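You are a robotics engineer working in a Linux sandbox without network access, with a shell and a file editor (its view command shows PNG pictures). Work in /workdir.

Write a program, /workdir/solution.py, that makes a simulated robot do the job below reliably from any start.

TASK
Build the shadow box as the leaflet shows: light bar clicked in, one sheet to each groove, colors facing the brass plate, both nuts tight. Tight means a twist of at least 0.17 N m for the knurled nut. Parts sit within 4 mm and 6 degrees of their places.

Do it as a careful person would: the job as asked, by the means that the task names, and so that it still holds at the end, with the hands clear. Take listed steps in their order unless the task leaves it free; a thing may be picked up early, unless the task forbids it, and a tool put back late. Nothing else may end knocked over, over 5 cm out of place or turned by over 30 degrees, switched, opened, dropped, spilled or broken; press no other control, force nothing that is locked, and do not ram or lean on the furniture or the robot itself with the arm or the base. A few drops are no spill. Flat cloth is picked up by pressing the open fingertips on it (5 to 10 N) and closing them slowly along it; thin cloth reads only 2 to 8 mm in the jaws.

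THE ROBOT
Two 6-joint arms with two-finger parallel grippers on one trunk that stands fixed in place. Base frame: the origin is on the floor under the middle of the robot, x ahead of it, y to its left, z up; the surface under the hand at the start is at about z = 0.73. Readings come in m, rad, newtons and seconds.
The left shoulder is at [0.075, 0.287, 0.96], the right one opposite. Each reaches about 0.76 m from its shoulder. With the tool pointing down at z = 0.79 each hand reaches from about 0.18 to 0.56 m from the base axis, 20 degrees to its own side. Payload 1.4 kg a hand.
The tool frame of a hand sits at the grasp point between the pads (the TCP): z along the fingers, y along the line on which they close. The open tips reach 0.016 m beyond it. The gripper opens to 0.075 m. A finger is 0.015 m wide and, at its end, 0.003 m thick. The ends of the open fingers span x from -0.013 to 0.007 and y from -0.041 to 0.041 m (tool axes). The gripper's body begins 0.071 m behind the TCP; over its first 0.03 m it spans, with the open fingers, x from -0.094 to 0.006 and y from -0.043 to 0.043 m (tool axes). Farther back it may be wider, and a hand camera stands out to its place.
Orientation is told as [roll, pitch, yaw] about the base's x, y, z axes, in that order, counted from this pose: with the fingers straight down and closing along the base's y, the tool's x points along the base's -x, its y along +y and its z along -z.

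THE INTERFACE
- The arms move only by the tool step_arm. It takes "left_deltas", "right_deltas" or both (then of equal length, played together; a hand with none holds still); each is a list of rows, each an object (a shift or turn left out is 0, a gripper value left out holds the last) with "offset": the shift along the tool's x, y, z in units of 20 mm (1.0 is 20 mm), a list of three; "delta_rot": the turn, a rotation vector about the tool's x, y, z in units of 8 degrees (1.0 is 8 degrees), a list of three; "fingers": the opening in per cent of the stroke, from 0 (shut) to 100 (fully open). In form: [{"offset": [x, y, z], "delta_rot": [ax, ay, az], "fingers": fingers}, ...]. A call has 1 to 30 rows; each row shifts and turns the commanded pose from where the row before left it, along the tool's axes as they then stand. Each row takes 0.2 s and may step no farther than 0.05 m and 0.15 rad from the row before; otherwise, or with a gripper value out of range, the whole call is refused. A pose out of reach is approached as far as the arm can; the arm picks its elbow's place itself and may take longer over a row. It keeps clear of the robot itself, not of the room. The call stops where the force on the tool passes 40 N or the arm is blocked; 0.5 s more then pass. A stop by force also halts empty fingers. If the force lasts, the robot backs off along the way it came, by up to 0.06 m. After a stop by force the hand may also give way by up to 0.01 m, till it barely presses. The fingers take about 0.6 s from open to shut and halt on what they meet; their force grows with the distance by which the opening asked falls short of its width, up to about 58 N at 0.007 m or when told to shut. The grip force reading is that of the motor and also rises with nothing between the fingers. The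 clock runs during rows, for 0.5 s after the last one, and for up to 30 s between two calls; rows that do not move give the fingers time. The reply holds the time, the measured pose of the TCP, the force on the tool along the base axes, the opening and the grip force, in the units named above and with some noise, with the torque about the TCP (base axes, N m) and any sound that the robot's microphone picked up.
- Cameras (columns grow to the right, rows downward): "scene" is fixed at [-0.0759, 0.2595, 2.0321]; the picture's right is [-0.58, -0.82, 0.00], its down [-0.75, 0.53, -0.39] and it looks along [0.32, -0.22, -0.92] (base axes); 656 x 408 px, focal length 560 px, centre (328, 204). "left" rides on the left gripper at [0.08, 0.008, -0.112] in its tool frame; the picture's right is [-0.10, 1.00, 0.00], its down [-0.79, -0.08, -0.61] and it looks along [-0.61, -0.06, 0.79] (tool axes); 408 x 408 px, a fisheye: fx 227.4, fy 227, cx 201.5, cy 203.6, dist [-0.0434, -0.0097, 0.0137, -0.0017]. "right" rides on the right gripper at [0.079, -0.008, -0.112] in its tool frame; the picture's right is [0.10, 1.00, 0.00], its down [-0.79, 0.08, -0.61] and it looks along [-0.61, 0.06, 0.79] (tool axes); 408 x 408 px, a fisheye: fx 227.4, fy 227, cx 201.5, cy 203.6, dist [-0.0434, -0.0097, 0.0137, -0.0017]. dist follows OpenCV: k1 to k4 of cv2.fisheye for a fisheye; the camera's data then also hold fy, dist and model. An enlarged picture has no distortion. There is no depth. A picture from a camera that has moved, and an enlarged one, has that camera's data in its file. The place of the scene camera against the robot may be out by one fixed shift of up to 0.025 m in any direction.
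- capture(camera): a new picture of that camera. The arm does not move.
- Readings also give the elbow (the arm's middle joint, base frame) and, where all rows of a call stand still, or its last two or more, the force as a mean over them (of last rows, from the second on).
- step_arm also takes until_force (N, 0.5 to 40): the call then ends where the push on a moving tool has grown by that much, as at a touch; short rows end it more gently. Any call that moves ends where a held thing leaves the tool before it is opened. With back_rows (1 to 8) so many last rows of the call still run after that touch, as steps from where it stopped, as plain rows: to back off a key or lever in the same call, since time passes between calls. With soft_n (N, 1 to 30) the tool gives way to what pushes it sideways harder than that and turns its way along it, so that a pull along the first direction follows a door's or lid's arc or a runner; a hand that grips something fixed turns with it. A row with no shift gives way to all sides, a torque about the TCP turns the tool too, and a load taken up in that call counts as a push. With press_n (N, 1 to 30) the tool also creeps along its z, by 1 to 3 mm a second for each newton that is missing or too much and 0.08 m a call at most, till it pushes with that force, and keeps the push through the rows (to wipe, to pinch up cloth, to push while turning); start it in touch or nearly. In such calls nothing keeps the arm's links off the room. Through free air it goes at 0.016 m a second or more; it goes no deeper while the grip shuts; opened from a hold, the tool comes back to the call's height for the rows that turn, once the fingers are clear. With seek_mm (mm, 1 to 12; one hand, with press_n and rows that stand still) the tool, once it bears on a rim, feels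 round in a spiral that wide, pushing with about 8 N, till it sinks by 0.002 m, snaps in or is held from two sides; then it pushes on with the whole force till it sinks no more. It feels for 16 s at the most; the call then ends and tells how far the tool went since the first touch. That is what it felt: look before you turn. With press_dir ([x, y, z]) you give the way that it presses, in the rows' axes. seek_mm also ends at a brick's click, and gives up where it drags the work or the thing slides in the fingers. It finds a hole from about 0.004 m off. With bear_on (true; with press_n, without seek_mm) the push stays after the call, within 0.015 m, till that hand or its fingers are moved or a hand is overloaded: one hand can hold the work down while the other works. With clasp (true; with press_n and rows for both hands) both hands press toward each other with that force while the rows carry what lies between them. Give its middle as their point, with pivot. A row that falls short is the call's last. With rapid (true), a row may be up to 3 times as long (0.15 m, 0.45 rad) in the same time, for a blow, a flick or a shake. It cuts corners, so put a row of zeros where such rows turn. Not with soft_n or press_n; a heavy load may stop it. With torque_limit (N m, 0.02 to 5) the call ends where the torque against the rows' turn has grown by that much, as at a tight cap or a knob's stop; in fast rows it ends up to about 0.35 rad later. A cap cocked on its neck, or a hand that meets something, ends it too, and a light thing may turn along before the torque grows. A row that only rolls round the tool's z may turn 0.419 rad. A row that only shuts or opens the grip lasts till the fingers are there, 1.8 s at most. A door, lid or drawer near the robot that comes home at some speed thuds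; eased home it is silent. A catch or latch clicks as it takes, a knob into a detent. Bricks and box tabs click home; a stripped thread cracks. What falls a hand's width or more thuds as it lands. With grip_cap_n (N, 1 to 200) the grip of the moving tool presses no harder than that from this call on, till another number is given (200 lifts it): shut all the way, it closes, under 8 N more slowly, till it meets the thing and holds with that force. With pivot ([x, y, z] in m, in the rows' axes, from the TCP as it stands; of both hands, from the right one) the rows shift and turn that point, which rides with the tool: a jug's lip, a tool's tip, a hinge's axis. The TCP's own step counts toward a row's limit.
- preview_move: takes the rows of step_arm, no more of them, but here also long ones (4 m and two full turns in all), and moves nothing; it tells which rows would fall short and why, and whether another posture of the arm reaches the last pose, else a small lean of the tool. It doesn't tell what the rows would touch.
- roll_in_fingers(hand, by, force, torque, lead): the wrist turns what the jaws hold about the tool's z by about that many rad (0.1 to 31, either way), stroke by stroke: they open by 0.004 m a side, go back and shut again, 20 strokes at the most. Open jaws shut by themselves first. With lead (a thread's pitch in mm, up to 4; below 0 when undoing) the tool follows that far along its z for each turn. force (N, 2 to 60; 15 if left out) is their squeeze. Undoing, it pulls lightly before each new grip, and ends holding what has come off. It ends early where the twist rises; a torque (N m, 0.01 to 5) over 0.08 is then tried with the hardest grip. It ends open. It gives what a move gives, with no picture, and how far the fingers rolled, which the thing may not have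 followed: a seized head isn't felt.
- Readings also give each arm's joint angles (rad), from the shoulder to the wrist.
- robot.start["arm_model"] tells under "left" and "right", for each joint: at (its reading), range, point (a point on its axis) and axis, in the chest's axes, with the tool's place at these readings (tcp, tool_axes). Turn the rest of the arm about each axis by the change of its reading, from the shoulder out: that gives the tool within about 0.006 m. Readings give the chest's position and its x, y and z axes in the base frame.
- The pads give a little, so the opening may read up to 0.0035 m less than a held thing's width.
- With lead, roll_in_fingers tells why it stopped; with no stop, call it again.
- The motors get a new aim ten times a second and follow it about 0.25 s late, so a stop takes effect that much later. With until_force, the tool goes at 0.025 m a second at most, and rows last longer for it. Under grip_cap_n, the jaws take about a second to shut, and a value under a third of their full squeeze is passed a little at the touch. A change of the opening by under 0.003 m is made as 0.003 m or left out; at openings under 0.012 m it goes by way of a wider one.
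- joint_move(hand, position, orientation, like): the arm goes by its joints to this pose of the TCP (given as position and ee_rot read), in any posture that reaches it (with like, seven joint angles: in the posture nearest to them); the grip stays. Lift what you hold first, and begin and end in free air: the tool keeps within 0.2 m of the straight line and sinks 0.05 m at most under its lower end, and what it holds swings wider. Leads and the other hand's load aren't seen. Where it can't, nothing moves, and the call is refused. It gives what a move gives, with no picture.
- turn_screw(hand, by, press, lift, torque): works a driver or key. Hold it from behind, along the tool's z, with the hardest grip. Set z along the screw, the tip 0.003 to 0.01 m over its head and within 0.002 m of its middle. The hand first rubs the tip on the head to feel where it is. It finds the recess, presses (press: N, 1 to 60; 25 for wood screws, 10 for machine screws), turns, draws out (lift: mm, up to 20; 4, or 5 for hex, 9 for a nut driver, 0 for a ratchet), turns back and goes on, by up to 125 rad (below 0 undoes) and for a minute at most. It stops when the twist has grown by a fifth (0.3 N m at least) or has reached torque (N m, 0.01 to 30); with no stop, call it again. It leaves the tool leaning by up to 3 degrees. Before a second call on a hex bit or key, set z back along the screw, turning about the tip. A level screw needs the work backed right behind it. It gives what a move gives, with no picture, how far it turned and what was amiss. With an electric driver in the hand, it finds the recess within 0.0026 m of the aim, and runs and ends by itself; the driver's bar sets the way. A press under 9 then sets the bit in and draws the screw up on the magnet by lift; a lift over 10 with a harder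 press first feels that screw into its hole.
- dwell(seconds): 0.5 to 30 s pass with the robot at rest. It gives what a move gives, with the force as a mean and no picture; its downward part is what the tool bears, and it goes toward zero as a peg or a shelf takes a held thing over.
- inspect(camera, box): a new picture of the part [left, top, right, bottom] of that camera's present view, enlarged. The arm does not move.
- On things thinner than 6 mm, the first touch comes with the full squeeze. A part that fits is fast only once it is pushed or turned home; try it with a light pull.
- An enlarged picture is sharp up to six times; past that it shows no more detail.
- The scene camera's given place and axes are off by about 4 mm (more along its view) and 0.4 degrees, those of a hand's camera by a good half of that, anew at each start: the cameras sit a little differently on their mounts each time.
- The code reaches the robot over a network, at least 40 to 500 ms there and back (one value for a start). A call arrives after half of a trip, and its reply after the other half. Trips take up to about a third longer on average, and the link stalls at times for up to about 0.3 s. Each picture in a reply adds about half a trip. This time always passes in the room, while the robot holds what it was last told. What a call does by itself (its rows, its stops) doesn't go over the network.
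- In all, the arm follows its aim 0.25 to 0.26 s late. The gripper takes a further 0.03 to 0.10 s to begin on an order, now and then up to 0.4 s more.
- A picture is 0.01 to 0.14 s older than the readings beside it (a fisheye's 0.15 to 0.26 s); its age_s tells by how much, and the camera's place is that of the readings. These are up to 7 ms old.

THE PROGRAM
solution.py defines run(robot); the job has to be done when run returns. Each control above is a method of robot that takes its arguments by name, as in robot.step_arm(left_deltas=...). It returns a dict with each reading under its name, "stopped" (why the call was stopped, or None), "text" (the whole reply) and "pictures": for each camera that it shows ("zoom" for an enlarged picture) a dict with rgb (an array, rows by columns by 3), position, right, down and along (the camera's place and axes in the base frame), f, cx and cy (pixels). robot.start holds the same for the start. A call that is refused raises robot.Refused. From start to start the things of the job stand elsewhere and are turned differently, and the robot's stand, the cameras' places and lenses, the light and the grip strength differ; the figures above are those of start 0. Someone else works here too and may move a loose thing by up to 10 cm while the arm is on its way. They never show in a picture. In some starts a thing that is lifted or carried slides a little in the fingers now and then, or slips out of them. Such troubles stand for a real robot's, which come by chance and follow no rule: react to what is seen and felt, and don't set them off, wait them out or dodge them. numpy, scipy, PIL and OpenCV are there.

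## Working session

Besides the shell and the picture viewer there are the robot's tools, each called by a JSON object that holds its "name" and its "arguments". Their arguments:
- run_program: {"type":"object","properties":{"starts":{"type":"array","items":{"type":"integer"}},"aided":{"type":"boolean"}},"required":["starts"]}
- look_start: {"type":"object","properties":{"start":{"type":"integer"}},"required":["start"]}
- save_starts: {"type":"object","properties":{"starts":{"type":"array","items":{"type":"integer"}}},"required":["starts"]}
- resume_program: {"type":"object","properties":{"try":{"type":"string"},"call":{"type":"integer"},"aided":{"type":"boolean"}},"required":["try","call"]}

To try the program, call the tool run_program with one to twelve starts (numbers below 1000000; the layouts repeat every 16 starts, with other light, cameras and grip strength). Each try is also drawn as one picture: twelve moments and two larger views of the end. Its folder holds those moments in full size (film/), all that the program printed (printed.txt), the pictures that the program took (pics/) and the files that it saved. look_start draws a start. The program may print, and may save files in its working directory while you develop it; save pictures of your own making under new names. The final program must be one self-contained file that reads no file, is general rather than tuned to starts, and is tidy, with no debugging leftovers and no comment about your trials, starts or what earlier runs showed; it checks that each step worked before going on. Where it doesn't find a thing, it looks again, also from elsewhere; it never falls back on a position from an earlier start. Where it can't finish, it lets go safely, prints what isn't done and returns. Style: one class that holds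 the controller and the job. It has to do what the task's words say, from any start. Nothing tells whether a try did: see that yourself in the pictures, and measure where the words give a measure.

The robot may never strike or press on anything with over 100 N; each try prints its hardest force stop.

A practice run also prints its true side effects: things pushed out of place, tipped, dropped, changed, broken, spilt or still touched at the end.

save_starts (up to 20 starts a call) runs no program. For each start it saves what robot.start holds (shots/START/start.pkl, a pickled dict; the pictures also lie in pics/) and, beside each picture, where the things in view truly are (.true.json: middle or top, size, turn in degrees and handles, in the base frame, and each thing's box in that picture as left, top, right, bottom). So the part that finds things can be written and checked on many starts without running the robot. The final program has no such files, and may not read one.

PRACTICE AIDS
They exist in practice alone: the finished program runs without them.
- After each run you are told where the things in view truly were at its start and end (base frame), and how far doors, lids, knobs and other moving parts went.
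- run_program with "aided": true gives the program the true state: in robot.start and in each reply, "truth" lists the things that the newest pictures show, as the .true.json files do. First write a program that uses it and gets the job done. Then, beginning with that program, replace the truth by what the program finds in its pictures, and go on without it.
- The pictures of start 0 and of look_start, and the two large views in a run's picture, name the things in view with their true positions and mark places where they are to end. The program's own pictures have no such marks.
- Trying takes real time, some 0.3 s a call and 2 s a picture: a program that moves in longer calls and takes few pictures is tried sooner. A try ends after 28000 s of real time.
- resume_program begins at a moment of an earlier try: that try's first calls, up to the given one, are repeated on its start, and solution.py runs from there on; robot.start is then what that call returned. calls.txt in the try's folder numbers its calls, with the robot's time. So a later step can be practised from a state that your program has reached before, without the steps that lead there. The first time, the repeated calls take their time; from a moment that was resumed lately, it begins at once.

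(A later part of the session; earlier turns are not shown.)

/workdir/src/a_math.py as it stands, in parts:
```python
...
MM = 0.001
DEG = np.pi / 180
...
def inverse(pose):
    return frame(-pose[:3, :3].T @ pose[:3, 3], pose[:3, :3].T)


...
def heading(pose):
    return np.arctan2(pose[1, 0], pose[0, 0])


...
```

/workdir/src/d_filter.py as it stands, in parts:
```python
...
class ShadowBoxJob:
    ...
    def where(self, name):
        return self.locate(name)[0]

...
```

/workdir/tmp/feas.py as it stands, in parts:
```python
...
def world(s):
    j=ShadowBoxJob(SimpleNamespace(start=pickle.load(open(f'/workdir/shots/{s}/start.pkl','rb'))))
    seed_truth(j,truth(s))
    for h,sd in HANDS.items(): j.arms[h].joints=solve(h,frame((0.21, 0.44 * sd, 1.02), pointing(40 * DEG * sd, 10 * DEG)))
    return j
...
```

```bash
cd /workdir; cat dev/devjob.py dev/build.sh tmp/dry.py tmp/ed.py tmp/l.sh tmp/w.py dev/dbg.py; ls src dev tmp
```

```text
import pickle, time, traceback, base64, zlib, re
LOG = open('log.txt', 'w')
def say(*a): print(*a, file=LOG, flush=True)
class Counted:
    def __init__(self, robot, n=0): self.r = robot; self.n = n; self.start = robot.start; self.Refused = robot.Refused; self.t = 0; self.truth = {}
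    def __getattr__(self, name):
        f = getattr(self.r, name)
        def call(**k):
            self.n += 1
            r = f(**k); self.t = r.get('t', self.t)
            extra = [l for l in r['text'].split('\n') if l.strip() and not re.match(r'(t:|left_|right_|chest|left joints|right joints|picture|camera)', l)]
            if name not in ('inspect', 'capture') and extra: say('   #%d %s: %s' % (self.n, name, ' | '.join(extra)[:600]))
            if r.get('truth'): self.truth = r['truth']
            return r
        return call
def form_of(n):
    return PAPER_TRAY if n == 'paper tray' else WOOD_TRAY if n == 'wood tray' else dict(plinth=PLINTH, side=SIDE, nut=NUT, lid=LID, bar=BAR, scene=None).get(n.split()[-1], SHEET)
class Dev(ShadowBoxJob):
    def __init__(self, robot, ck=None):
        self.records = []; self.tag = ''; self.moves = []
        if ck is None: super().__init__(Counted(robot)); return
        d = pickle.loads(zlib.decompress(base64.b64decode(ck)))
        self.robot = Counted(robot, d.pop('calls')); self.__dict__.update(d)
        for n, p in self.parts.items(): p.form = form_of(n)
        self.note(robot.start) if 'left_position' in robot.start else None
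    def check(self, tag):
        d = {k: v for k, v in self.__dict__.items() if k not in ('robot', 'records', 'moves', 'parts', 'reply', 'lenses')}
        d['parts'] = {n: SimpleNamespace(**{**vars(p), 'form': None}) for n, p in self.parts.items()}
        d['lenses'] = {n: dict(l, rgb=np.zeros(l['rgb'].shape[:2], bool)) for n, l in self.lenses.items()}
        d['calls'] = self.robot.n; self.tag = d['tag'] = tag
        pickle.dump(d, open('ck_%d.pkl' % self.robot.n, 'wb')); say('== %s: checkpoint %d t=%.0f' % (tag, self.robot.n, self.robot.t))
    def develop(self, hand, picture):
        self.records.append(dict(cam=hand, pic=dict(picture), tag=self.tag, r={k: v for k, v in self.reply.items() if k not in ('pictures', 'text', 'truth')},
            state=self.snapshot(), truth=self.robot.truth, call=self.robot.n))
        return dict(super().develop(hand, picture), number=len(self.records) - 1)
    def see(self, picture, *names, least=.4):
        h = picture['hand']; before = {n: inverse(self.where(h)) @ self.where(n) for n in names}
        pre = self.snapshot(); f = self.match(picture, names); before = dict(list(before.items())[:2])
        if f.quality >= least: self.adopt(f)
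        self.records[picture['number']].setdefault('fits', []).append(dict(names=names, pre=pre, q=f.quality, px=f.marks.pixels if f.count else None, hits=f.marks.hits if f.count else None))
        say(' see[%d] %s q%.2f n%d s%.1f%s' % (picture['number'], h, f.quality, f.count, f.surprise, '' if f.quality >= least else ' FAIL'),
            '; '.join('%s %s' % (n, show(inverse(before[n]) @ inverse(self.where(h)) @ self.where(n))) for n in before), ' '.join('%.2f/%d' % (f.marks.hits[f.marks.part == k].sum() / max(1, (f.marks.part == k).sum()), (f.marks.part == k).sum()) for k in range(len(names))) if f.count and len(names) > 1 else '')
        if self.aims and f.quality >= least: say('      rel', show(inverse(self.where('plinth') @ self.aims[1]) @ self.where(self.aims[0])))
        return f.quality >= least
    aims = None
    def bring(self, hand, name, place, *a): self.aims = name, place; super().bring(hand, name, place, *a)
    def let_go(self, *a, **k): self.aims = None; super().let_go(*a, **k)
    def off_place(self, name, place): say('   off', name, show(inverse(self.where('plinth') @ place) @ self.where(name))); return super().off_place(name, place)
    def grip(self, hand, gap, **k):
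        g = super().grip(hand, gap, **k); say(' grip %s %.1f -> %.1f (%.0f N)' % (hand, gap / MM, g / MM, self.reply[hand + '_grip_force'])); return g
    def play(self, hand, path, *a, **k):
        try: super().play(hand, path, *a, **k)
        finally:
            arm = self.arms[hand]
            self.moves.append(dict(hand=hand, call=self.robot.n, aim=solve(hand, arm.aim), q=arm.joints, wish=arm.wish, way=arm.way, lag=arm.lag.copy(), f=arm.force, m=self.reply[hand + '_torque'], tag=self.tag))
            say(' move#%d %s rows %d at %s lag %s F %s' % (self.robot.n, hand, len(path), np.round(self.where(hand)[:3, 3], 3), np.round(self.err(hand, self.true_tool(hand, arm.wish)[0]), 1), arm.force))
    def snapshot(self):
        return dict(mount={h: a.mount for h, a in self.arms.items()}, cov=self.covariance.copy(), errors={h: a.errors.copy() for h, a in self.arms.items()},
            parts={n: (p.index, p.pose.copy(), p.parent) for n, p in self.parts.items()})
    def save(self): pickle.dump(self.records, open('log.pkl', 'wb')); pickle.dump(self.moves, open('moves.pkl', 'wb'))
    def err(self, hand, pose):
        a = self.where(hand); return np.r_[(a[:3, 3] - pose[:3, 3]) / MM, twist_of(a @ inverse(pose))[3:] / DEG]
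    def seed(self):
        for h in HANDS: self.grip(h, .03)
        self.robot.capture(camera='scene'); T = {(t['name'], tuple(t['centre'])): t for t in self.robot.start['truth'] + self.robot.truth}
        seed_truth(self, list(T.values()))
        for h in HANDS: self.park(h); self.sight_fingers(h)
        self.tag = 'survey'
        for h, n in (('left', 'paper tray'), ('right', 'wood tray')):
            p = self.where(n)[:3, 3]; self.travel(h, P([min(p[0] - .03, .38), p[1], 1.0], -60 * HANDS[h], 0))
            self.see(self.photo(h), n, 'plinth', *(['near side', 'far side'] if h == 'left' else ['lid']), least=.3); self.look(h, n, least=.3)
def P(p, yaw=0, tilt=0, lean=0): return frame(p, pointing(yaw * DEG, tilt * DEG, lean * DEG))
def ball(p, r): return np.array(p) + np.array(list(product((-r, r), repeat=3))) * .6
CK = None
def run(robot):
    j = Dev(robot, CK)
    try: body(j)
    except Exception: tb = traceback.format_exc().split('\n'); say(' '.join([l.split()[-1] for l in tb if 'File' in l] + tb[-2:])); print(tb[-2]); j.check('fail')
    j.save(); say('end t=%.0f' % j.robot.t)
#!/bin/bash
# usage: dev/build.sh experiment.py [run call] -> solution.py
cd /workdir; cat src/[a-y]_*.py dev/dbg.py dev/devjob.py "$1" > solution.py
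if [ -n "$2" ]; then python3 -c "
import base64,zlib,glob
f=glob.glob('runs/$2*/ck_$3.pkl')[0]
print('CK=%r'%base64.b64encode(zlib.compress(open(f,'rb').read())).decode())" >> solution.py; fi
python3 -m py_compile solution.py && echo built
import sys;sys.path.insert(0,'tmp')
from feas import *
import traceback
W=dict(plinth=.0225,bar=.0086,side=.014,lid=.022,nut=.0224,tray=.0038)
class Dry(ShadowBoxJob):
    def play(self,hand,path,free=True,**k):
        a=self.arms[hand];room=min(map(joint_room,path[1:] or path)) if isinstance(path,list) else min(map(joint_room,path))
        if room<.02: self.out.append('!room %s %s %.0f j%d'%(self.stage,hand,room/DEG,1+np.argmin(np.min([np.minimum(q-JOINT_LOW,JOINT_HIGH-q) for q in path],0))))
        self.rows+=len(path);self.calls+=1
        a.joints=a.wish=np.clip(path[-1],JOINT_LOW,JOINT_HIGH);self.reply=dict(text='heard: snap')
    def grip(self,hand,gap,**k):
        self.calls+=1
        self.arms[hand].gap=gap if gap else W.get(self.target.split()[-1],.0024)-.001
        return self.arms[hand].gap
    def close_in(self,hand,name,grasp,gap):
        self.target=name;super().close_in(hand,name,grasp,gap)
        c=self.gauge(hand,ignore=[name])(self.arms[hand].joints)
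        if c<.001:self.out.append('!tight %s %.1f'%(name,c/MM))
    def let_go(self,hand,name,place,gap,*a):
        c=self.gauge(hand,gap,laden=False)(self.arms[hand].joints)
        if c<.000:self.out.append('!tight release %s %.1f'%(name,c/MM))
        super().let_go(hand,name,place,gap,*a)
    def stroke(self,hand,name,yaws):
        self.target=name;super().stroke(hand,name,yaws);self.parts[name].pose=lifted(self.parts[name].pose,-.005)
        if self.stage[:5]=='tight':self.out.append('sweep %.0f'%((yaws[0]-yaws[-1])/DEG))
        return 0
    def look(self,*a,**k): self.pics+=1;return True
    def watch(self,hand,points,yaw):
        t=time.time();r=super().watch(hand,points,yaw);p=self.where(hand);e=self.camera(hand)[0][:3,3]
        d=points.mean(0)-e
        if V or not r:self.out.append('watch %s az%.0f el%.0f d%.2f seen%.2f cl%.0f %.1fs'%(self.stage,np.arctan2(d[1],d[0])/DEG,np.arcsin(-unit(d)[2])/DEG,np.linalg.norm(d),self.in_sight(points,e,hand).mean(),self.gauge(hand)(self.arms[hand].joints)/MM,time.time()-t))
        return r
V='-v' in sys.argv
def make(s):
    j=world(s%16);j.__class__=Dry;j.out=[];j.rows=j.calls=j.pics=0;j.stage=''
    if s>=16:
        r=np.random.default_rng(s)
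        for a in j.arms.values():a.errors[:18]=r.normal(size=18)*ARM_SPREAD[:18]*.8
    x=(j.where('paper tray')[0,3]+j.where('wood tray')[0,3])/2;y=(j.where('paper tray')[1,3]+j.where('wood tray')[1,3])/2
    j.furniture=np.vstack([j.furniture,[[(x+.235,y-.3,0),(x+.5,y+.3,1.0)]]])
    return j
if __name__=='__main__':
  exec(open('tmp/steps.py').read())
  for s in [int(a) for a in sys.argv[1:] if a[0]!='-']:
    j=make(s);t=time.time()
    for j.stage,f in steps(j):
        try:f()
        except Setback as e:
            j.out.append('FAIL %s: %s @%s'%(j.stage,e,[l.name for l in traceback.extract_tb(e.__traceback__)][2:-1]));break
    print('%d: rows %d %.0fs'%(s,j.rows,time.time()-t),*dict.fromkeys(j.out),sep=' | ',flush=True)
import os;os.chdir('/workdir')
def sub(f,a,b,c=1):
    s=open(f).read(); assert a in s,(f,a); open(f,'w').write(s.replace(a,b,c))
def cut(f,a,b,new):
    s=open(f).read();i=s.index(a);k=s.index(b,i) if b else len(s);open(f,'w').write(s[:i]+new+s[k:])
#!/bin/bash
# l.sh RUN [grep pattern] : short log
cut -c1-190 /workdir/runs/$1*/log.txt | sed 's/ at \[[^]]*\]//; s/  */ /g; s/\[ /[/g; s/ \]/]/g' | grep -E "${2:-see|off|==|File|Setback|Error|end t|step_arm|grip.*N}"
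import pickle,sys,cv2,numpy as np,glob
# w.py run sel ncols scale gamma : pictures with the fitted marks
L=pickle.load(open(glob.glob(f'runs/{sys.argv[1]}*/log.pkl')[0],'rb'))
sel=[]
for w in sys.argv[2].split(','):
    if w[0].isdigit() or w[0]=='-':
        a=w.split(':');sel+=[i%len(L) for i in range(int(a[0]),int(a[-1])+1)]
    else: sel+=[i for i,l in enumerate(L) if l['tag']==w]
n=int(sys.argv[3]);sc=float(sys.argv[4]);g=float(sys.argv[5]) if len(sys.argv)>5 else .8
ims=[];S=int(408*sc)
for i in sel:
    im=L[i]['pic']['rgb'][...,::-1];k=S/max(im.shape[:2])
    im=cv2.resize((255*(im/255.)**g).astype(np.uint8),None,fx=k,fy=k,interpolation=cv2.INTER_CUBIC)
    for f in L[i].get('fits',[])[-1:] if len(sys.argv)<7 else []:
        if f['px'] is not None:
            for p,h in zip(f['px'],f['hits']): cv2.circle(im,(int(p[0]*k*16-8),int(p[1]*k*16-8)),12,(0,255,0) if h>.4 else (0,0,255),-1,cv2.LINE_AA,4)
    im=np.pad(im,((0,S-im.shape[0]),(0,S-im.shape[1]),(0,0)));cv2.putText(im,f"{i} {L[i]['cam']} {L[i]['tag']}",(4,16),0,.5,(255,0,255),1);ims.append(im)
ims+=[ims[0]*0]*(-len(ims)%n)
cv2.imwrite('tmp/m.png',np.vstack([np.hstack(ims[i:i+n]) for i in range(0,len(ims),n)]))

np.set_printoptions(precision=2, suppress=True, linewidth=200)
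def overlay(job, picture, fit=None, names=None, sc=2):
    im = cv2.resize(picture['rgb'][..., ::-1], None, fx=sc, fy=sc, interpolation=cv2.INTER_CUBIC)
    if fit is not None and hasattr(fit, 'marks'): m = fit.marks; hits = m.hits
    else:
        m = job.marks_on(picture, names); job.lay(picture, m); hits = np.ones(len(m.own))
    for p, h in zip(m.pixels, hits):
        cv2.circle(im, (int(p[0]*sc*16-8), int(p[1]*sc*16-8)), 7*sc, (0, 255, 0) if h > .4 else (0, 0, 255), -1, cv2.LINE_AA, 4)
    return im
def sheet(ims, name, n=4):
    ims = list(ims); ims += [ims[0]*0]*(-len(ims) % n)
    cv2.imwrite(name, np.vstack([np.hstack(ims[i:i+n]) for i in range(0, len(ims), n)]))
def show(pose): 
    t = twist_of(pose); return '%s %s' % (np.round(t[:3]/MM, 1), np.round(t[3:]/DEG, 2))
def seed_truth(job, truth):
    T = {}
    for t in truth: T.setdefault(t['name'], []).append(t)
    P = lambda t: spot(*t['centre'][:2], t['foot_top_z'][0], t['yaw']*DEG)
    job.put('plinth', P(T['shadow box plinth'][0]), spread(.5, .5, yaw=.4), form=PLINTH)
    job.put('paper tray', P(T['paper-cut tray'][0]), spread(1, 1, yaw=.4), form=PAPER_TRAY)
    job.put('wood tray', P(T['woodwork tray'][0]), spread(1, 1, yaw=.4), form=WOOD_TRAY)
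    for k, t in enumerate(sorted(T['grooved side'], key=lambda t: t['centre'][0])): job.put(('near side', 'far side')[k], P(t), spread(1, 1, .2, .2, .5, .5), form=SIDE)
    for k, t in enumerate(T['knurled nut']): job.put(('first nut', 'second nut')[k], P(t), spread(1, 1, .2), form=NUT)
    job.put('lid', P(T['shadow box lid'][0]), spread(1, 1, .2, yaw=.5), form=LID)
    job.put('light bar', P(T['light bar'][0]), spread(1, 1, .2, yaw=.5), form=BAR)
    for n, t in T.items():
        if t[0]['size'][1] == .002: job.put(n.replace(' paper-cut', ''), P(t[0]), spread(1, 2, .3, 2, .1, .5), form=SHEET)
dev:
b_shapes_dims.py
build.sh
dbg.py
devjob.py
e1.py
e10.py
e11.py
e12.py
e13.py
e14.py
e15.py
e2.py
e3.py
e4.py
e5.py
e6.py
e7.py
e8.py
e9.py
fit0.py
kin.py
lib0.py
off.py

src:
a_math.py
b_shapes.py
c_vision.py
d_filter.py
e_motion.py
f_plan.py
g_hold.py
h_seat.py
i_steps.py

tmp:
d1.txt
d2.txt
dbr.py
dry.py
ed.py
f1.py
f2.py
feas.py
feas2.py
feas3.py
fing.py
fing2.py
h.py
k.py
l.sh
lf.py
m.png
m1.png
mont.py
mv.py
res1.pkl
s1.py
scenes0.png
scenes1.png
steps.py
sv.py
sv2.py
t1.py
tab.py
v.py
w.py
```

View /workdir/tmp/scenes0.png

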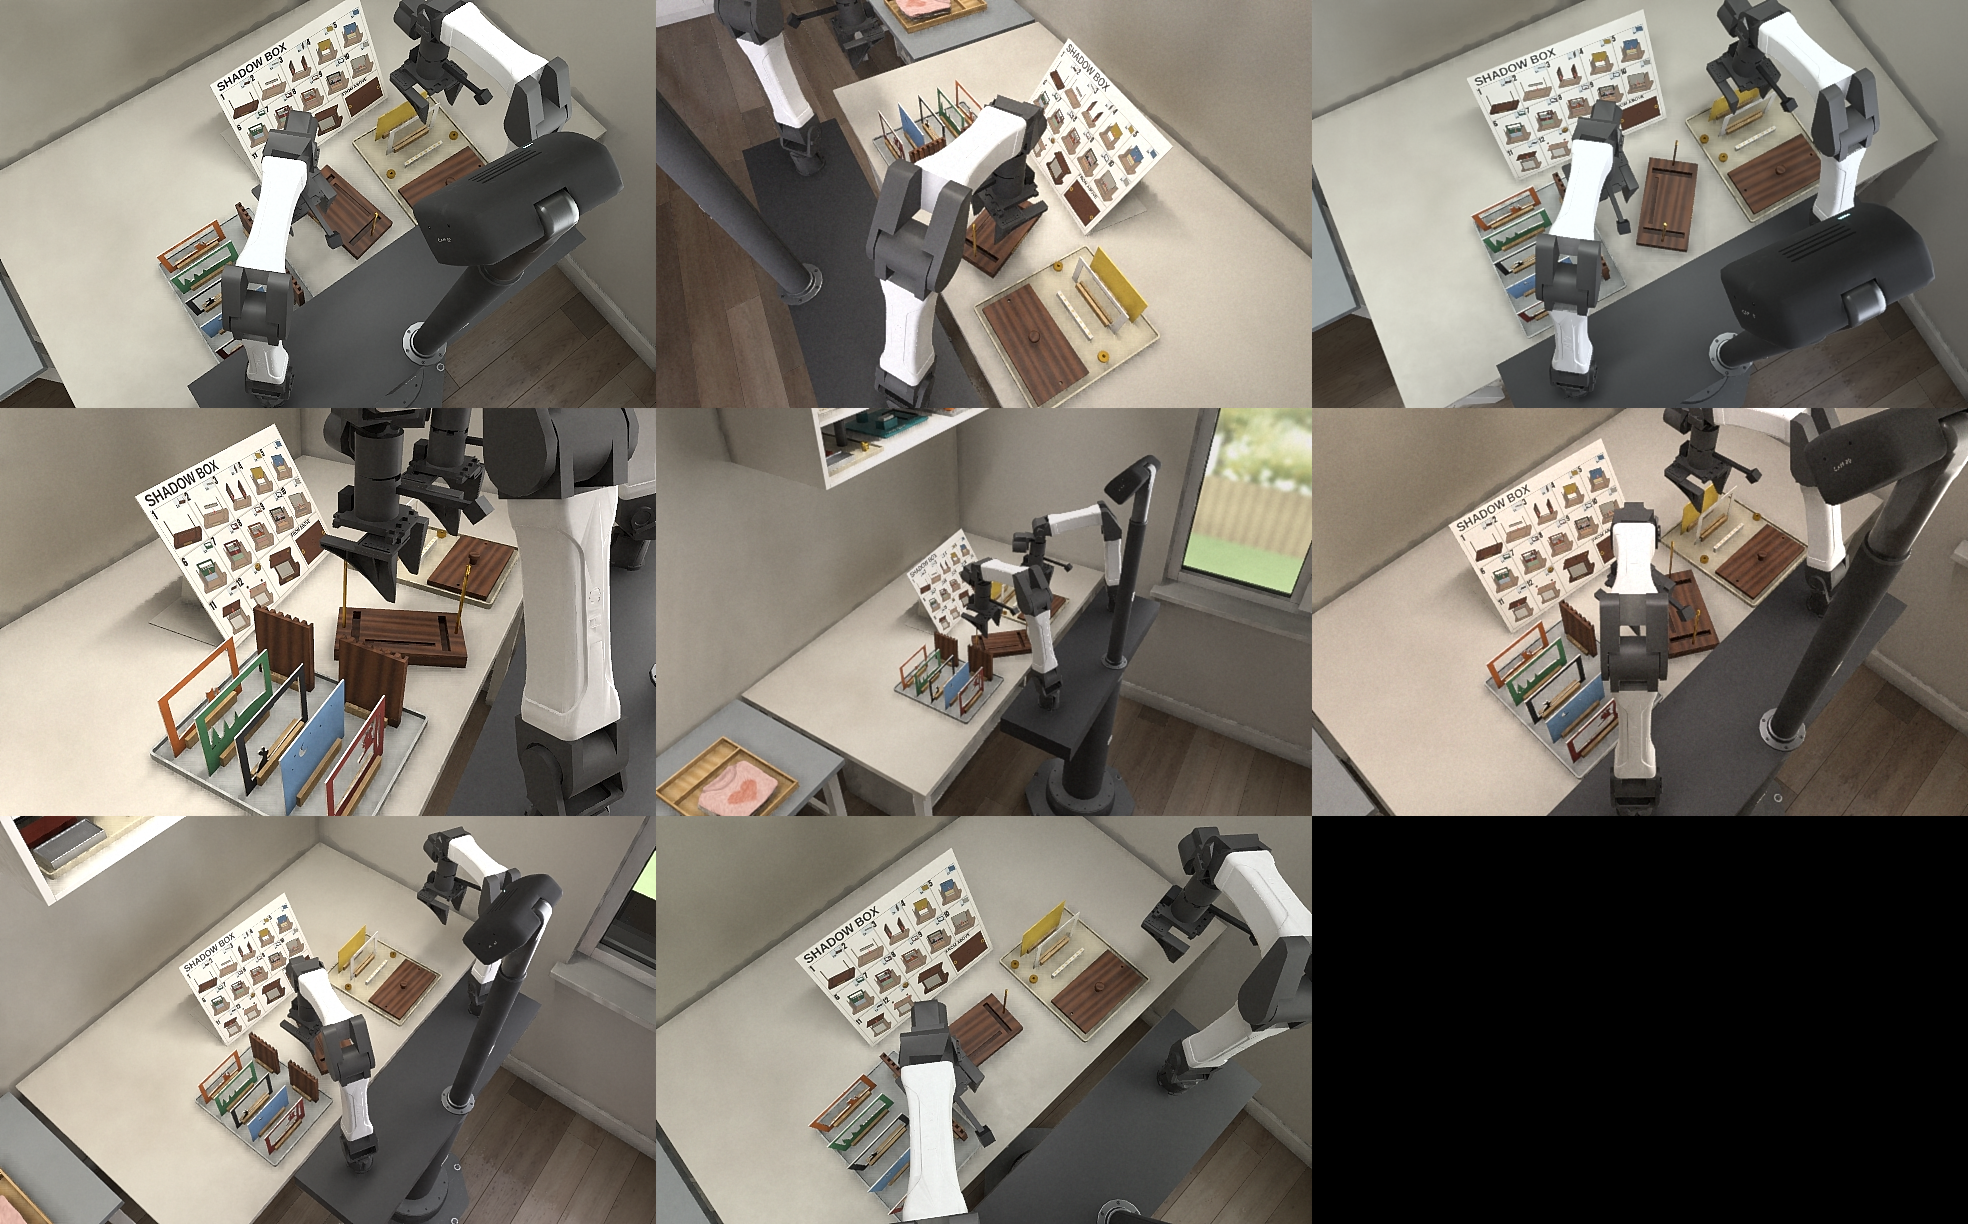

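```bash
cd /workdir; cat tmp/feas.py; ls runs; ls runs/011_start0 runs/011_start0/pics runs/012* runs/014*; ls shots/0 shots/0/pics
```

```text
import sys;sys.path.insert(0,'dev')
from off import *
def truth(s):
    th={}
    for c in ['scene','left','right']:
        for t in json.load(open(f'/workdir/shots/{s}/pics/000_{c}.true.json'))['things']: th[(t['name'],tuple(t['centre']))]=t
    return list(th.values())
def world(s):
    j=ShadowBoxJob(SimpleNamespace(start=pickle.load(open(f'/workdir/shots/{s}/start.pkl','rb'))))
    seed_truth(j,truth(s))
    for h,sd in HANDS.items(): j.arms[h].joints=solve(h,frame((0.21, 0.44 * sd, 1.02), pointing(40 * DEG * sd, 10 * DEG)))
    return j
def pin(tip,yaw,tilt,lean=0): return frame(np.array(tip)*MM,pointing(yaw*DEG,tilt*DEG,lean*DEG))@frame(-TIP)
def rep(j,hand,name,params,stations,gap,pref=lambda p:0,ign=()):
    opts=[(pref(p),[s@pin(*p) for s in stations]) for p in params]
    t=time.time();k,c=j.best_pose(hand,opts,gap,ignore=[name,*ign]);cl=j.gauge(hand,gap,[name,*ign])
    qs=[j.joints_for(hand,p) for p in opts[k][1]]
    return '%s %s c%.2f room %s cl %s'%(name,params[k],c,[round(joint_room(q)/DEG) for q in qs],[round(cl(q)/MM) for q in qs])
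if __name__=='__main__':
  for s in map(int,sys.argv[1:]):
    j=world(s);tx=(j.where('paper tray')[0,3]+j.where('wood tray')[0,3])/2;my=(j.where('paper tray')[1,3]+j.where('wood tray')[1,3])/2
    PL=spot(max(.27,tx-.11),my,TABLE,-np.pi/2);j.put('plinth',PL,spread());print('---',s,PL[:2,3])
    j.put('side0',PL@spot(-.07825,0,.008),spread());j.put('side1',PL@spot(.07825,0,.008,np.pi),spread())
    for k,n in enumerate('back moon fir squirrel cat rabbit front'.split()):
        hand='right' if n in('back','front') else 'left'
        G=PL@spot(0,(3-k)*.014,.0255);W=j.where(n)
        params=[((x,0,100),0 if hand=='right' else 180,t,l) for x in(-30,-15,0,15,30) for t in(0,10,15,20,25,30,35,40) for l in (0,)]
        params=[(a,180 if hand=='right' else 0,c,d) for a,b,c,d in params]
        print(rep(j,hand,n,params,[W,lifted(W,.03),lifted(G,.122),G],.007,lambda p:abs(p[0][0])*.002))
        j.put(n,G,spread())
002_start14
003_start14
004_start14
005_start14
006_start14
007_start14
008_start14
009_start14
010_start14
011_start0
011_start1
011_start2
011_start3
011_start4
011_start5
011_start6
011_start7
012_start14
013_start14
014_start14
015_start14
016_start14
017_start14
018_start14
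019_start14
020_start14
021_start14
022_start14
023_start14
024_start14
025_start14
runs/011_start0:
calls.txt
film
film.png
log.pkl
log.txt
pics
printed.txt
solution.py

runs/011_start0/pics:
000_left.json
000_left.png
000_right.json
000_right.png
000_scene.json
000_scene.png
008_left.json
008_left.png
009_zoom.json
009_zoom.png
013_left.json
013_left.png
014_zoom.json
014_zoom.png
017_left.json
017_left.png
018_zoom.json
018_zoom.png
024_right.json
024_right.png
025_zoom.json
025_zoom.png
029_right.json
029_right.png
030_zoom.json
030_zoom.png
033_right.json
033_right.png
034_zoom.json
034_zoom.png
037_scene.json
037_scene.png
040_zoom.json
040_zoom.png
045_zoom.json
045_zoom.png
048_zoom.json
048_zoom.png

runs/012_start14:
calls.txt
ck_20.pkl
film
film.png
log.pkl
log.txt
moves.pkl
pics
printed.txt
solution.py

runs/014_start14:
calls.txt
ck_20.pkl
ck_46.pkl
film
film.png
log.pkl
log.txt
moves.pkl
pics
printed.txt
solution.py
shots/0:
pics
start.pkl

shots/0/pics:
000_left.json
000_left.png
000_left.true.json
000_right.json
000_right.png
000_right.true.json
000_scene.json
000_scene.png
000_scene.true.json
```

```bash
cd /workdir; cat dev/off.py; python3 - <<'E'
import cv2,numpy as np
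ims=[]
for s in (0,1,4,6):
    row=[cv2.imread(f'runs/011_start{s}/pics/{n}.png') for n in ('008_left','013_left','017_left','024_right','029_right')]
    ims.append(np.hstack(row))
cv2.imwrite('tmp/m.png',np.vstack(ims))
E
python3 - <<'E'
import sys;sys.path.insert(0,'/workdir/tmp');import os;os.chdir('/workdir')
from feas import *
for s in range(16):
    j=world(s);f=lambda n,p=None:'%s(%d,%d,%d)'%(n[:6],*(np.round(((inverse(j.where(p)) if p else np.eye(4))@j.where(n))[:2,3]/MM)),heading((inverse(j.where(p)) if p else np.eye(4))@j.where(n))/DEG)
    print(s,f('plinth'),f('paper tray'),f('wood tray'),*[f(n,'wood tray') for n in ('lid','light bar','first nut','second nut')])
E
```

```text
import pickle,json,time,glob,sys
exec(''.join(open(f).read() for f in sorted(glob.glob('/workdir/src/[a-y]_*.py'))+['/workdir/dev/dbg.py']))
def forms(n):
    if n=="scene": return None
    if n=='plinth': return PLINTH
    if 'side' in n: return SIDE
    if 'nut' in n: return NUT
    if n=='lid': return LID
    if n.endswith('bar'): return BAR
    if n=='paper tray': return PAPER_TRAY
    if n=='wood tray': return WOOD_TRAY
    return SHEET
def load(run):
    L=pickle.load(open(f'/workdir/runs/{run}/log.pkl','rb'))
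    s=int(run.split('start')[1])%16
    job=ShadowBoxJob(SimpleNamespace(start=pickle.load(open(f'/workdir/shots/{s}/start.pkl','rb'))))
    return job,L
def restore(job,l):
    job.note(l['r']);s=l['state'];job.covariance=s['cov'].copy()
    for h,a in job.arms.items():
        a.errors=s['errors'][h].copy()
    h=l['cam'];job.arms[h].mount=s['mount'][h] if 'mount' in s else job.arms[h].mount
    job.parts={n:SimpleNamespace(index=i,pose=p.copy(),parent=par,form=forms(n)) for n,(i,p,par) in s['parts'].items()}
    return job.develop(h,l['pic'])
def rectify(job,pic,pose,u,v,ur,vr,o=(0,0,0),ppm=5,grid=10,g=.7):
    U,V=np.meshgrid(np.arange(ur[0],ur[1],1/ppm),np.arange(vr[0],vr[1],1/ppm))
    pts=(np.array(o)+U[...,None]*u+V[...,None]*v)*MM
    px=project(pic,carry(inverse(job.camera(pic['hand'])[0])@pose,pts))
    im=cv2.remap(pic['rgb'][...,::-1],(px[...,0]-.5).astype(np.float32),(px[...,1]-.5).astype(np.float32),cv2.INTER_CUBIC)
    im=(255*(im/255.)**g).astype(np.uint8);ov=im.copy()
    for a in np.arange(np.ceil(ur[0]/grid)*grid,ur[1],grid):
        x=int((a-ur[0])*ppm);cv2.line(ov,(x,0),(x,9999),(0,255,255));cv2.putText(im,'%g'%a,(x+1,10),0,.35,(0,0,255));cv2.putText(ov,'%g'%a,(x+1,10),0,.35,(0,0,255))
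    for a in np.arange(np.ceil(vr[0]/grid)*grid,vr[1],grid):
        y=int((a-vr[0])*ppm);cv2.line(ov,(0,y),(9999,y),(0,255,255));cv2.putText(im,'%g'%a,(0,y-1),0,.35,(0,0,255));cv2.putText(ov,'%g'%a,(0,y-1),0,.35,(0,0,255))
    return cv2.addWeighted(im,.7,ov,.3,0)
def hcat(ims):
    H=max(i.shape[0] for i in ims);return np.hstack([np.pad(i,((0,H-i.shape[0]),(0,4),(0,0))) for i in ims])
def vcat(ims):
    W=max(i.shape[1] for i in ims);return np.vstack([np.pad(i,((0,4),(0,W-i.shape[1]),(0,0))) for i in ims])
def fit_dims(items, keys, rounds=4, least=.4, extra=spread(1,1,1,.5,.5,.5)):
    """items: (job, record, name). Every picture has its own pose."""
    for it in range(rounds):
        H=np.eye(len(keys))*1e-3;g=np.zeros(len(keys));qs=[];ims=[]
        for job,l,name in items:
            p=restore(job,l);job.loosen(name,extra)
            f=job.match(p,[name]);qs.append(f.quality)
            ims.append(overlay(job,p,f if f.count else None,[name],sc=1))
            if f.quality<least: continue
            job.set_state(f.start,f.change);m=f.marks;job.lay(p,m)
            r=((m.targets-m.pixels)*m.normals).sum(1);px=m.pixels.copy();nr=m.normals.copy()
            E0=job.parts[name].form.edges;J=[]
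            T=inverse(job.camera(p['hand'])[0])@job.where(name)
            for k in keys:
                D[k]+=.02;E1=forms(name).edges;D[k]-=.02
                from scipy.spatial import cKDTree
                V1=E1[:,:6].reshape(-1,3);V=V1[cKDTree(V1).query(E0[:,:6].reshape(-1,3))[1]].reshape(-1,6)[m.edge]
                own=V[:,:3]+m.share[:,None]*(V[:,3:]-V[:,:3])
                J.append(((project(p,carry(T,own))-px)*nr).sum(1)/.02)
            J=np.array(J).T;val,vec=np.linalg.eigh(job.covariance);root=vec*np.sqrt(val.clip(0))
            A=m.slopes@root;noise=np.hypot(.35,.12*MM*m.scales);w=m.strength/(1+(r/noise/1.5)**2/2)**2/noise**2/6
            Hx=np.eye(len(root))*.2+A.T@(A*w[:,None]);K=(J*w[:,None]).T@A@np.linalg.inv(Hx)
            H+=J.T@(J*w[:,None])-K@A.T@(J*w[:,None]);g+=J.T@(w*r)-K@A.T@(w*r)
        d=np.linalg.solve(H,g).clip(-1.5,1.5)*1.3;sd=np.sqrt(np.diag(np.linalg.inv(H)))
        for k,v in zip(keys,d): D[k]+=v
        print(np.round(np.mean(qs),3),' '.join('%s=%.2f(%.2f)'%(k,D[k],s) for k,s in zip(keys,sd)))
    return ims
def plot(series,lim,marks=(),W=1500,H=170,grid=10):
    im=np.full((H,W,3),255,np.uint8);n=len(series[0]);fx=lambda i:int(20+i*(W-30)/n);fy=lambda v:int(np.clip(H/2-v/lim*H/2,-5,H+5))
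    for v in np.arange(-(lim//grid)*grid,lim,grid): cv2.line(im,(0,fy(v)),(W,fy(v)),(0,0,0) if v==0 else (210,210,210));cv2.putText(im,'%g'%v,(0,fy(v)),0,.3,(0,0,0))
    for i in marks: cv2.line(im,(fx(i),0),(fx(i),H),(0,160,0))
    for s,c in zip(series,[(200,0,0),(0,0,255),(0,160,0),(160,0,160)]):
        for i,v in enumerate(s): cv2.circle(im,(fx(i),fy(v)),2,c,-1)
    im[-2:]=0;return im
0 plinth(324,-66,-170) paper (310,240,-90) wood t(305,-327,-92) lid(0,-83,0) light (0,24,0) first (-101,24,180) second(101,25,180)
1 plinth(403,-30,25) paper (402,308,-87) wood t(410,-300,-90) lid(0,-83,0) light (0,24,0) first (-114,63,-51) second(101,24,180)
2 plinth(332,-71,-37) paper (360,240,-90) wood t(355,-355,-89) lid(0,-83,0) light (0,24,0) first (-114,87,-165) second(-99,20,49)
3 plinth(367,-42,25) paper (410,240,-90) wood t(410,-350,-90) lid(0,-83,0) light (0,24,0) first (-114,93,-6) second(101,24,180)
4 plinth(405,1,42) paper (460,290,-90) wood t(460,-300,-90) lid(0,-83,0) light (0,24,0) first (-114,39,-15) second(101,24,180)
5 plinth(320,-131,-32) paper (360,190,-90) wood t(360,-400,-90) lid(0,-83,0) light (0,24,0) first (-101,24,180) second(114,15,103)
6 plinth(401,11,-28) paper (410,290,-90) wood t(407,-302,-89) lid(1,-83,0) light (0,24,0) first (-108,64,-52) second(101,24,180)
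7 plinth(451,-71,87) paper (399,213,-86) wood t(410,-400,-90) lid(0,-83,0) light (0,24,0) first (-107,119,114) second(-101,54,94)
8 plinth(328,-25,76) paper (353,258,-89) wood t(360,-350,-90) lid(0,-83,0) light (0,24,0) first (-101,24,180) second(106,95,144)
9 plinth(303,10,-6) paper (310,290,-90) wood t(305,-288,-90) lid(-1,-83,0) light (-23,10,176) first (114,126,72) second(101,23,180)
10 plinth(480,-45,77) paper (460,240,-90) wood t(460,-350,-90) lid(0,-83,0) light (0,24,0) first (-108,99,60) second(101,24,180)
11 plinth(460,80,-168) paper (455,352,-90) wood t(460,-250,-90) lid(0,-83,0) light (0,24,0) first (-105,7,-113) second(105,53,180)
12 plinth(488,-68,166) paper (510,240,-90) wood t(510,-350,-90) lid(0,-83,0) light (0,24,0) first (-101,24,180) second(105,98,-144)
13 plinth(424,-90,-104) paper (410,190,-90) wood t(410,-400,-90) lid(0,-83,0) light (0,24,0) first (-111,20,170) second(89,46,-153)
14 plinth(379,-6,175) paper (357,285,-89) wood t(354,-289,-90) lid(0,-83,0) light (0,24,0) first (-111,76,-124) second(101,24,180)
15 plinth(366,-26,-83) paper (360,290,-90) wood t(354,-297,-89) lid(0,-83,0) light (0,24,0) first (-102,43,93) second(101,24,180)[ WARN:0@0.040] global loadsave.cpp:275 findDecoder imread_('runs/011_start1/pics/008_left.png'): can't open/read file: check file path/integrity
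[ WARN:0@0.040] global loadsave.cpp:275 findDecoder imread_('runs/011_start1/pics/013_left.png'): can't open/read file: check file path/integrity
[ WARN:0@0.040] global loadsave.cpp:275 findDecoder imread_('runs/011_start1/pics/017_left.png'): can't open/read file: check file path/integrity
[ WARN:0@0.040] global loadsave.cpp:275 findDecoder imread_('runs/011_start1/pics/024_right.png'): can't open/read file: check file path/integrity
[ WARN:0@0.040] global loadsave.cpp:275 findDecoder imread_('runs/011_start1/pics/029_right.png'): can't open/read file: check file path/integrity
[ WARN:0@0.041] global loadsave.cpp:275 findDecoder imread_('runs/011_start4/pics/008_left.png'): can't open/read file: check file path/integrity
[ WARN:0@0.041] global loadsave.cpp:275 findDecoder imread_('runs/011_start4/pics/013_left.png'): can't open/read file: check file path/integrity
[ WARN:0@0.041] global loadsave.cpp:275 findDecoder imread_('runs/011_start4/pics/017_left.png'): can't open/read file: check file path/integrity
[ WARN:0@0.041] global loadsave.cpp:275 findDecoder imread_('runs/011_start4/pics/024_right.png'): can't open/read file: check file path/integrity
[ WARN:0@0.041] global loadsave.cpp:275 findDecoder imread_('runs/011_start4/pics/029_right.png'): can't open/read file: check file path/integrity
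[ WARN:0@0.041] global loadsave.cpp:275 findDecoder imread_('runs/011_start6/pics/008_left.png'): can't open/read file: check file path/integrity
[ WARN:0@0.041] global loadsave.cpp:275 findDecoder imread_('runs/011_start6/pics/013_left.png'): can't open/read file: check file path/integrity
[ WARN:0@0.041] global loadsave.cpp:275 findDecoder imread_('runs/011_start6/pics/017_left.png'): can't open/read file: check file path/integrity
Traceback (most recent call last):
  File "<stdin>", line 5, in <module>
ValueError: all the input arrays must have same number of dimensions, but the array at index 0 has 1 dimension(s) and the array at index 3 has 3 dimension(s)
```

View /workdir/tmp/m.png

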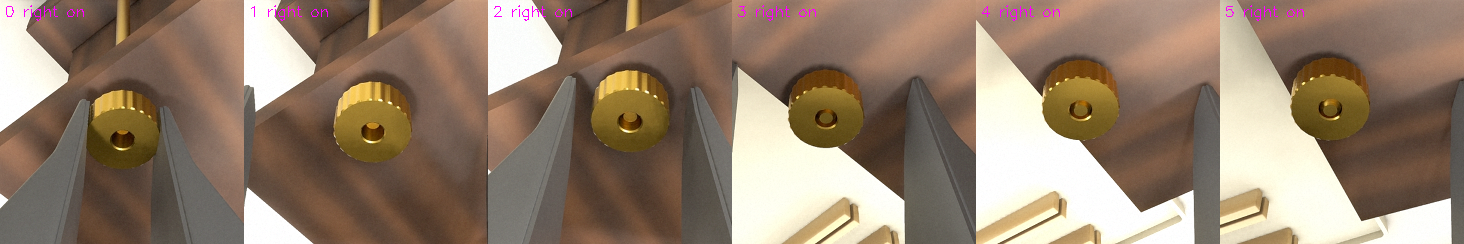

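```bash
cd /workdir; cat dev/e8.py dev/e7.py | head -70; python3 - <<'E'
import cv2,numpy as np,glob
ims=[]
for s in (0,1,4):
    fs=sorted(glob.glob(f'runs/011_start{s}/pics/*_left.png'))[1:]+sorted(glob.glob(f'runs/011_start{s}/pics/*_right.png'))[1:]
    ims.append(np.hstack([cv2.imread(f) for f in fs[:5]]))
cv2.imwrite('tmp/m.png',np.vstack(ims))
E
```

```text
def run(robot):
    j=Dev(robot)
    try: body(j)
    except Exception: traceback.print_exc()
    j.save()
def body(j):
    robot=j.robot
    for h in HANDS: j.grip(h,0)
    for h,s in HANDS.items(): j.goto(h,P([.3,.3*s,1.0],0,10))
    for h,s in HANDS.items():
        for p in(P([.28,.3*s,1.03],0,5),P([.38,.3*s,1.0],-90*s,-5),P([.33,.13*s,1.0],-70*s,10)):
            j.goto(h,p);j.rest(h);j.tag='survey';j.photo(h)
            r=robot.inspect(camera=h,box=[50,20,358,260]);j.develop(h,r['pictures']['zoom'])
        if s>0: say(list(r.keys()),r['text'])
        j.goto(h,P([.3,.3*s,1.0],0,10))
    T={t['name']:t for t in robot.capture(camera='scene')['truth']}
    c=np.mean([t['centre'] for n,t in T.items() if 'tray' in n],0)
    j.goto('right',P([.33,-.2,1.0],25,50));j.rest('right');j.tag='leaflet';j.photo('right',np.array([[c[0]+.3,c[1]+y,z] for y in(-.2,.2) for z in(.75,.98)]))
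    j.goto('right',P([.3,-.3,1.0],0,10))
    j.tag='fingers'
    for h in HANDS:
        j.grip(h,.03);j.rest(h);j.photo(h,carry(j.where(h),[[0,-.025,.016],[0,.025,-.02]]))
def run(robot):
    j=Dev(robot)
    try: body(j)
    except Exception: traceback.print_exc()
    j.save()
def body(j):
    seed_truth(j,j.robot.capture(camera='scene')['truth'])
    for h,s in HANDS.items(): j.goto(h,P([.3,.33*s,1.0],0,10))
    for h,s in HANDS.items():
        tray='paper tray' if s>0 else 'wood tray'
        for p in (P([.34,.12*s,1.0],-60*s,5),P([.40,.2*s,.97],-100*s,10),P([.27,.2*s,1.0],-20*s,-15)):
            j.goto(h,p);j.rest(h);j.tag='plinth';look(j,h,'plinth')
        for p in (P([.33,.3*s,1.03],0,-30),P([.42,.3*s,.98],-90*s,-30),P([.38,.22*s,.98],60*s,-25)):
            j.goto(h,p);j.rest(h);j.tag='tray';j.photo(h)
            for n in (['side0','side1'],['moon'],['cat']) if s>0 else (['lid'],['bar'],['back','front']):
                j.tag=n[0];look(j,h,*n)
            if s<0:
                j.tag='nut';look(j,h,'nut0',least=2);look(j,h,'nut1',least=2)
        j.goto(h,P([.3,.33*s,1.0],0,10))
    # the right hand seen by the left
    j.goto('left',P([.33,.17,.98],-90,52))
    for yaw,g in((0,75),(90,75),(90,2),(-40,30)):
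        j.goto('right',P([.33,-.12,.95],yaw,0));j.grip('right',g*MM);j.rest('right');j.tag='hand'
        j.photo('left');j.photo('left',ball(carry(j.where('right'),[0,0,-.08]),.15));j.photo('left',ball(j.where('right')[:3,3],.04))
    j.goto('right',P([.3,-.3,1.0],0,10))
    # bar, nut and lid held up
    j.goto('left',P([.33,.17,.97],-90,60))
    h='right'
    for name,z,yaw,gap in(('bar',.027,90,40),('nut0',.024,20,50),('lid',.042,90,60)):
        W=j.where(name);G=P(W[:3,3]+[0,0,z-.004],yaw,0)
        j.grip(h,gap*MM);j.goto(h,lifted(G,.16));j.glide(h,lifted(G,.05));j.rest(h);j.tag=name;look(j,h,name)
        G=P(j.where(name)[:3,3]+[0,0,z-.004],yaw,0);j.glide(h,lifted(G,.02));j.glide(h,G,pace=.005);j.rest(h);j.photo(h,j.outline(name))
        say(name,'gap',j.grip(h,0));take(j,h,name)
        j.glide(h,lifted(G,.04),pace=.006);j.glide(h,lifted(G,.2));j.rest(h);j.tag='held '+name;look(j,h,name,least=2)
        for p in(P([.33,-.13,1.03],90,30),P([.33,-.1,1.03],30,15)):
            j.goto(h,p,pace=.06);j.rest(h);look(j,'left',name,least=2,margin=14)
        j.goto(h,lifted(G,.2),pace=.06);j.glide(h,lifted(G,.02));j.glide(h,G,pace=.004);j.grip(h,gap*MM);leave(j,name);j.glide(h,lifted(G,.16))
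    j.goto('right',P([.33,-.17,.95],90,55))
    h='left';j.goto(h,P([.3,.3,1.0],0,10))
    name='side1';W=j.where(name);G=P(W[:3,3]+[0,0,.132],1,10)
    j.grip(h,.045);j.goto(h,lifted(G,.06));j.rest(h);j.tag='side';look(j,h,name)
    G=P(j.where(name)[:3,3]+[0,0,.132],1,10);j.glide(h,lifted(G,.02));j.glide(h,G,pace=.005)
    say(name,'gap',j.grip(h,0));take(j,h,name)
    j.glide(h,lifted(G,.04),pace=.006);j.glide(h,lifted(G,.12));j.rest(h);j.tag='held side';look(j,h,name,least=2)
    for p in(P([.35,.1,1.07],0,10),P([.35,.1,1.07],-90,10),P([.35,.12,1.07],-70,50),P([.35,.12,1.07],0,10,-35)):
        j.goto(h,p,pace=.06);j.rest(h);look(j,'right',name,least=2,margin=14)
        S=j.where(name)
        for c in([0,.045,0],[0,-.045,0]): j.photo('right',ball(carry(S,c),.02))
```

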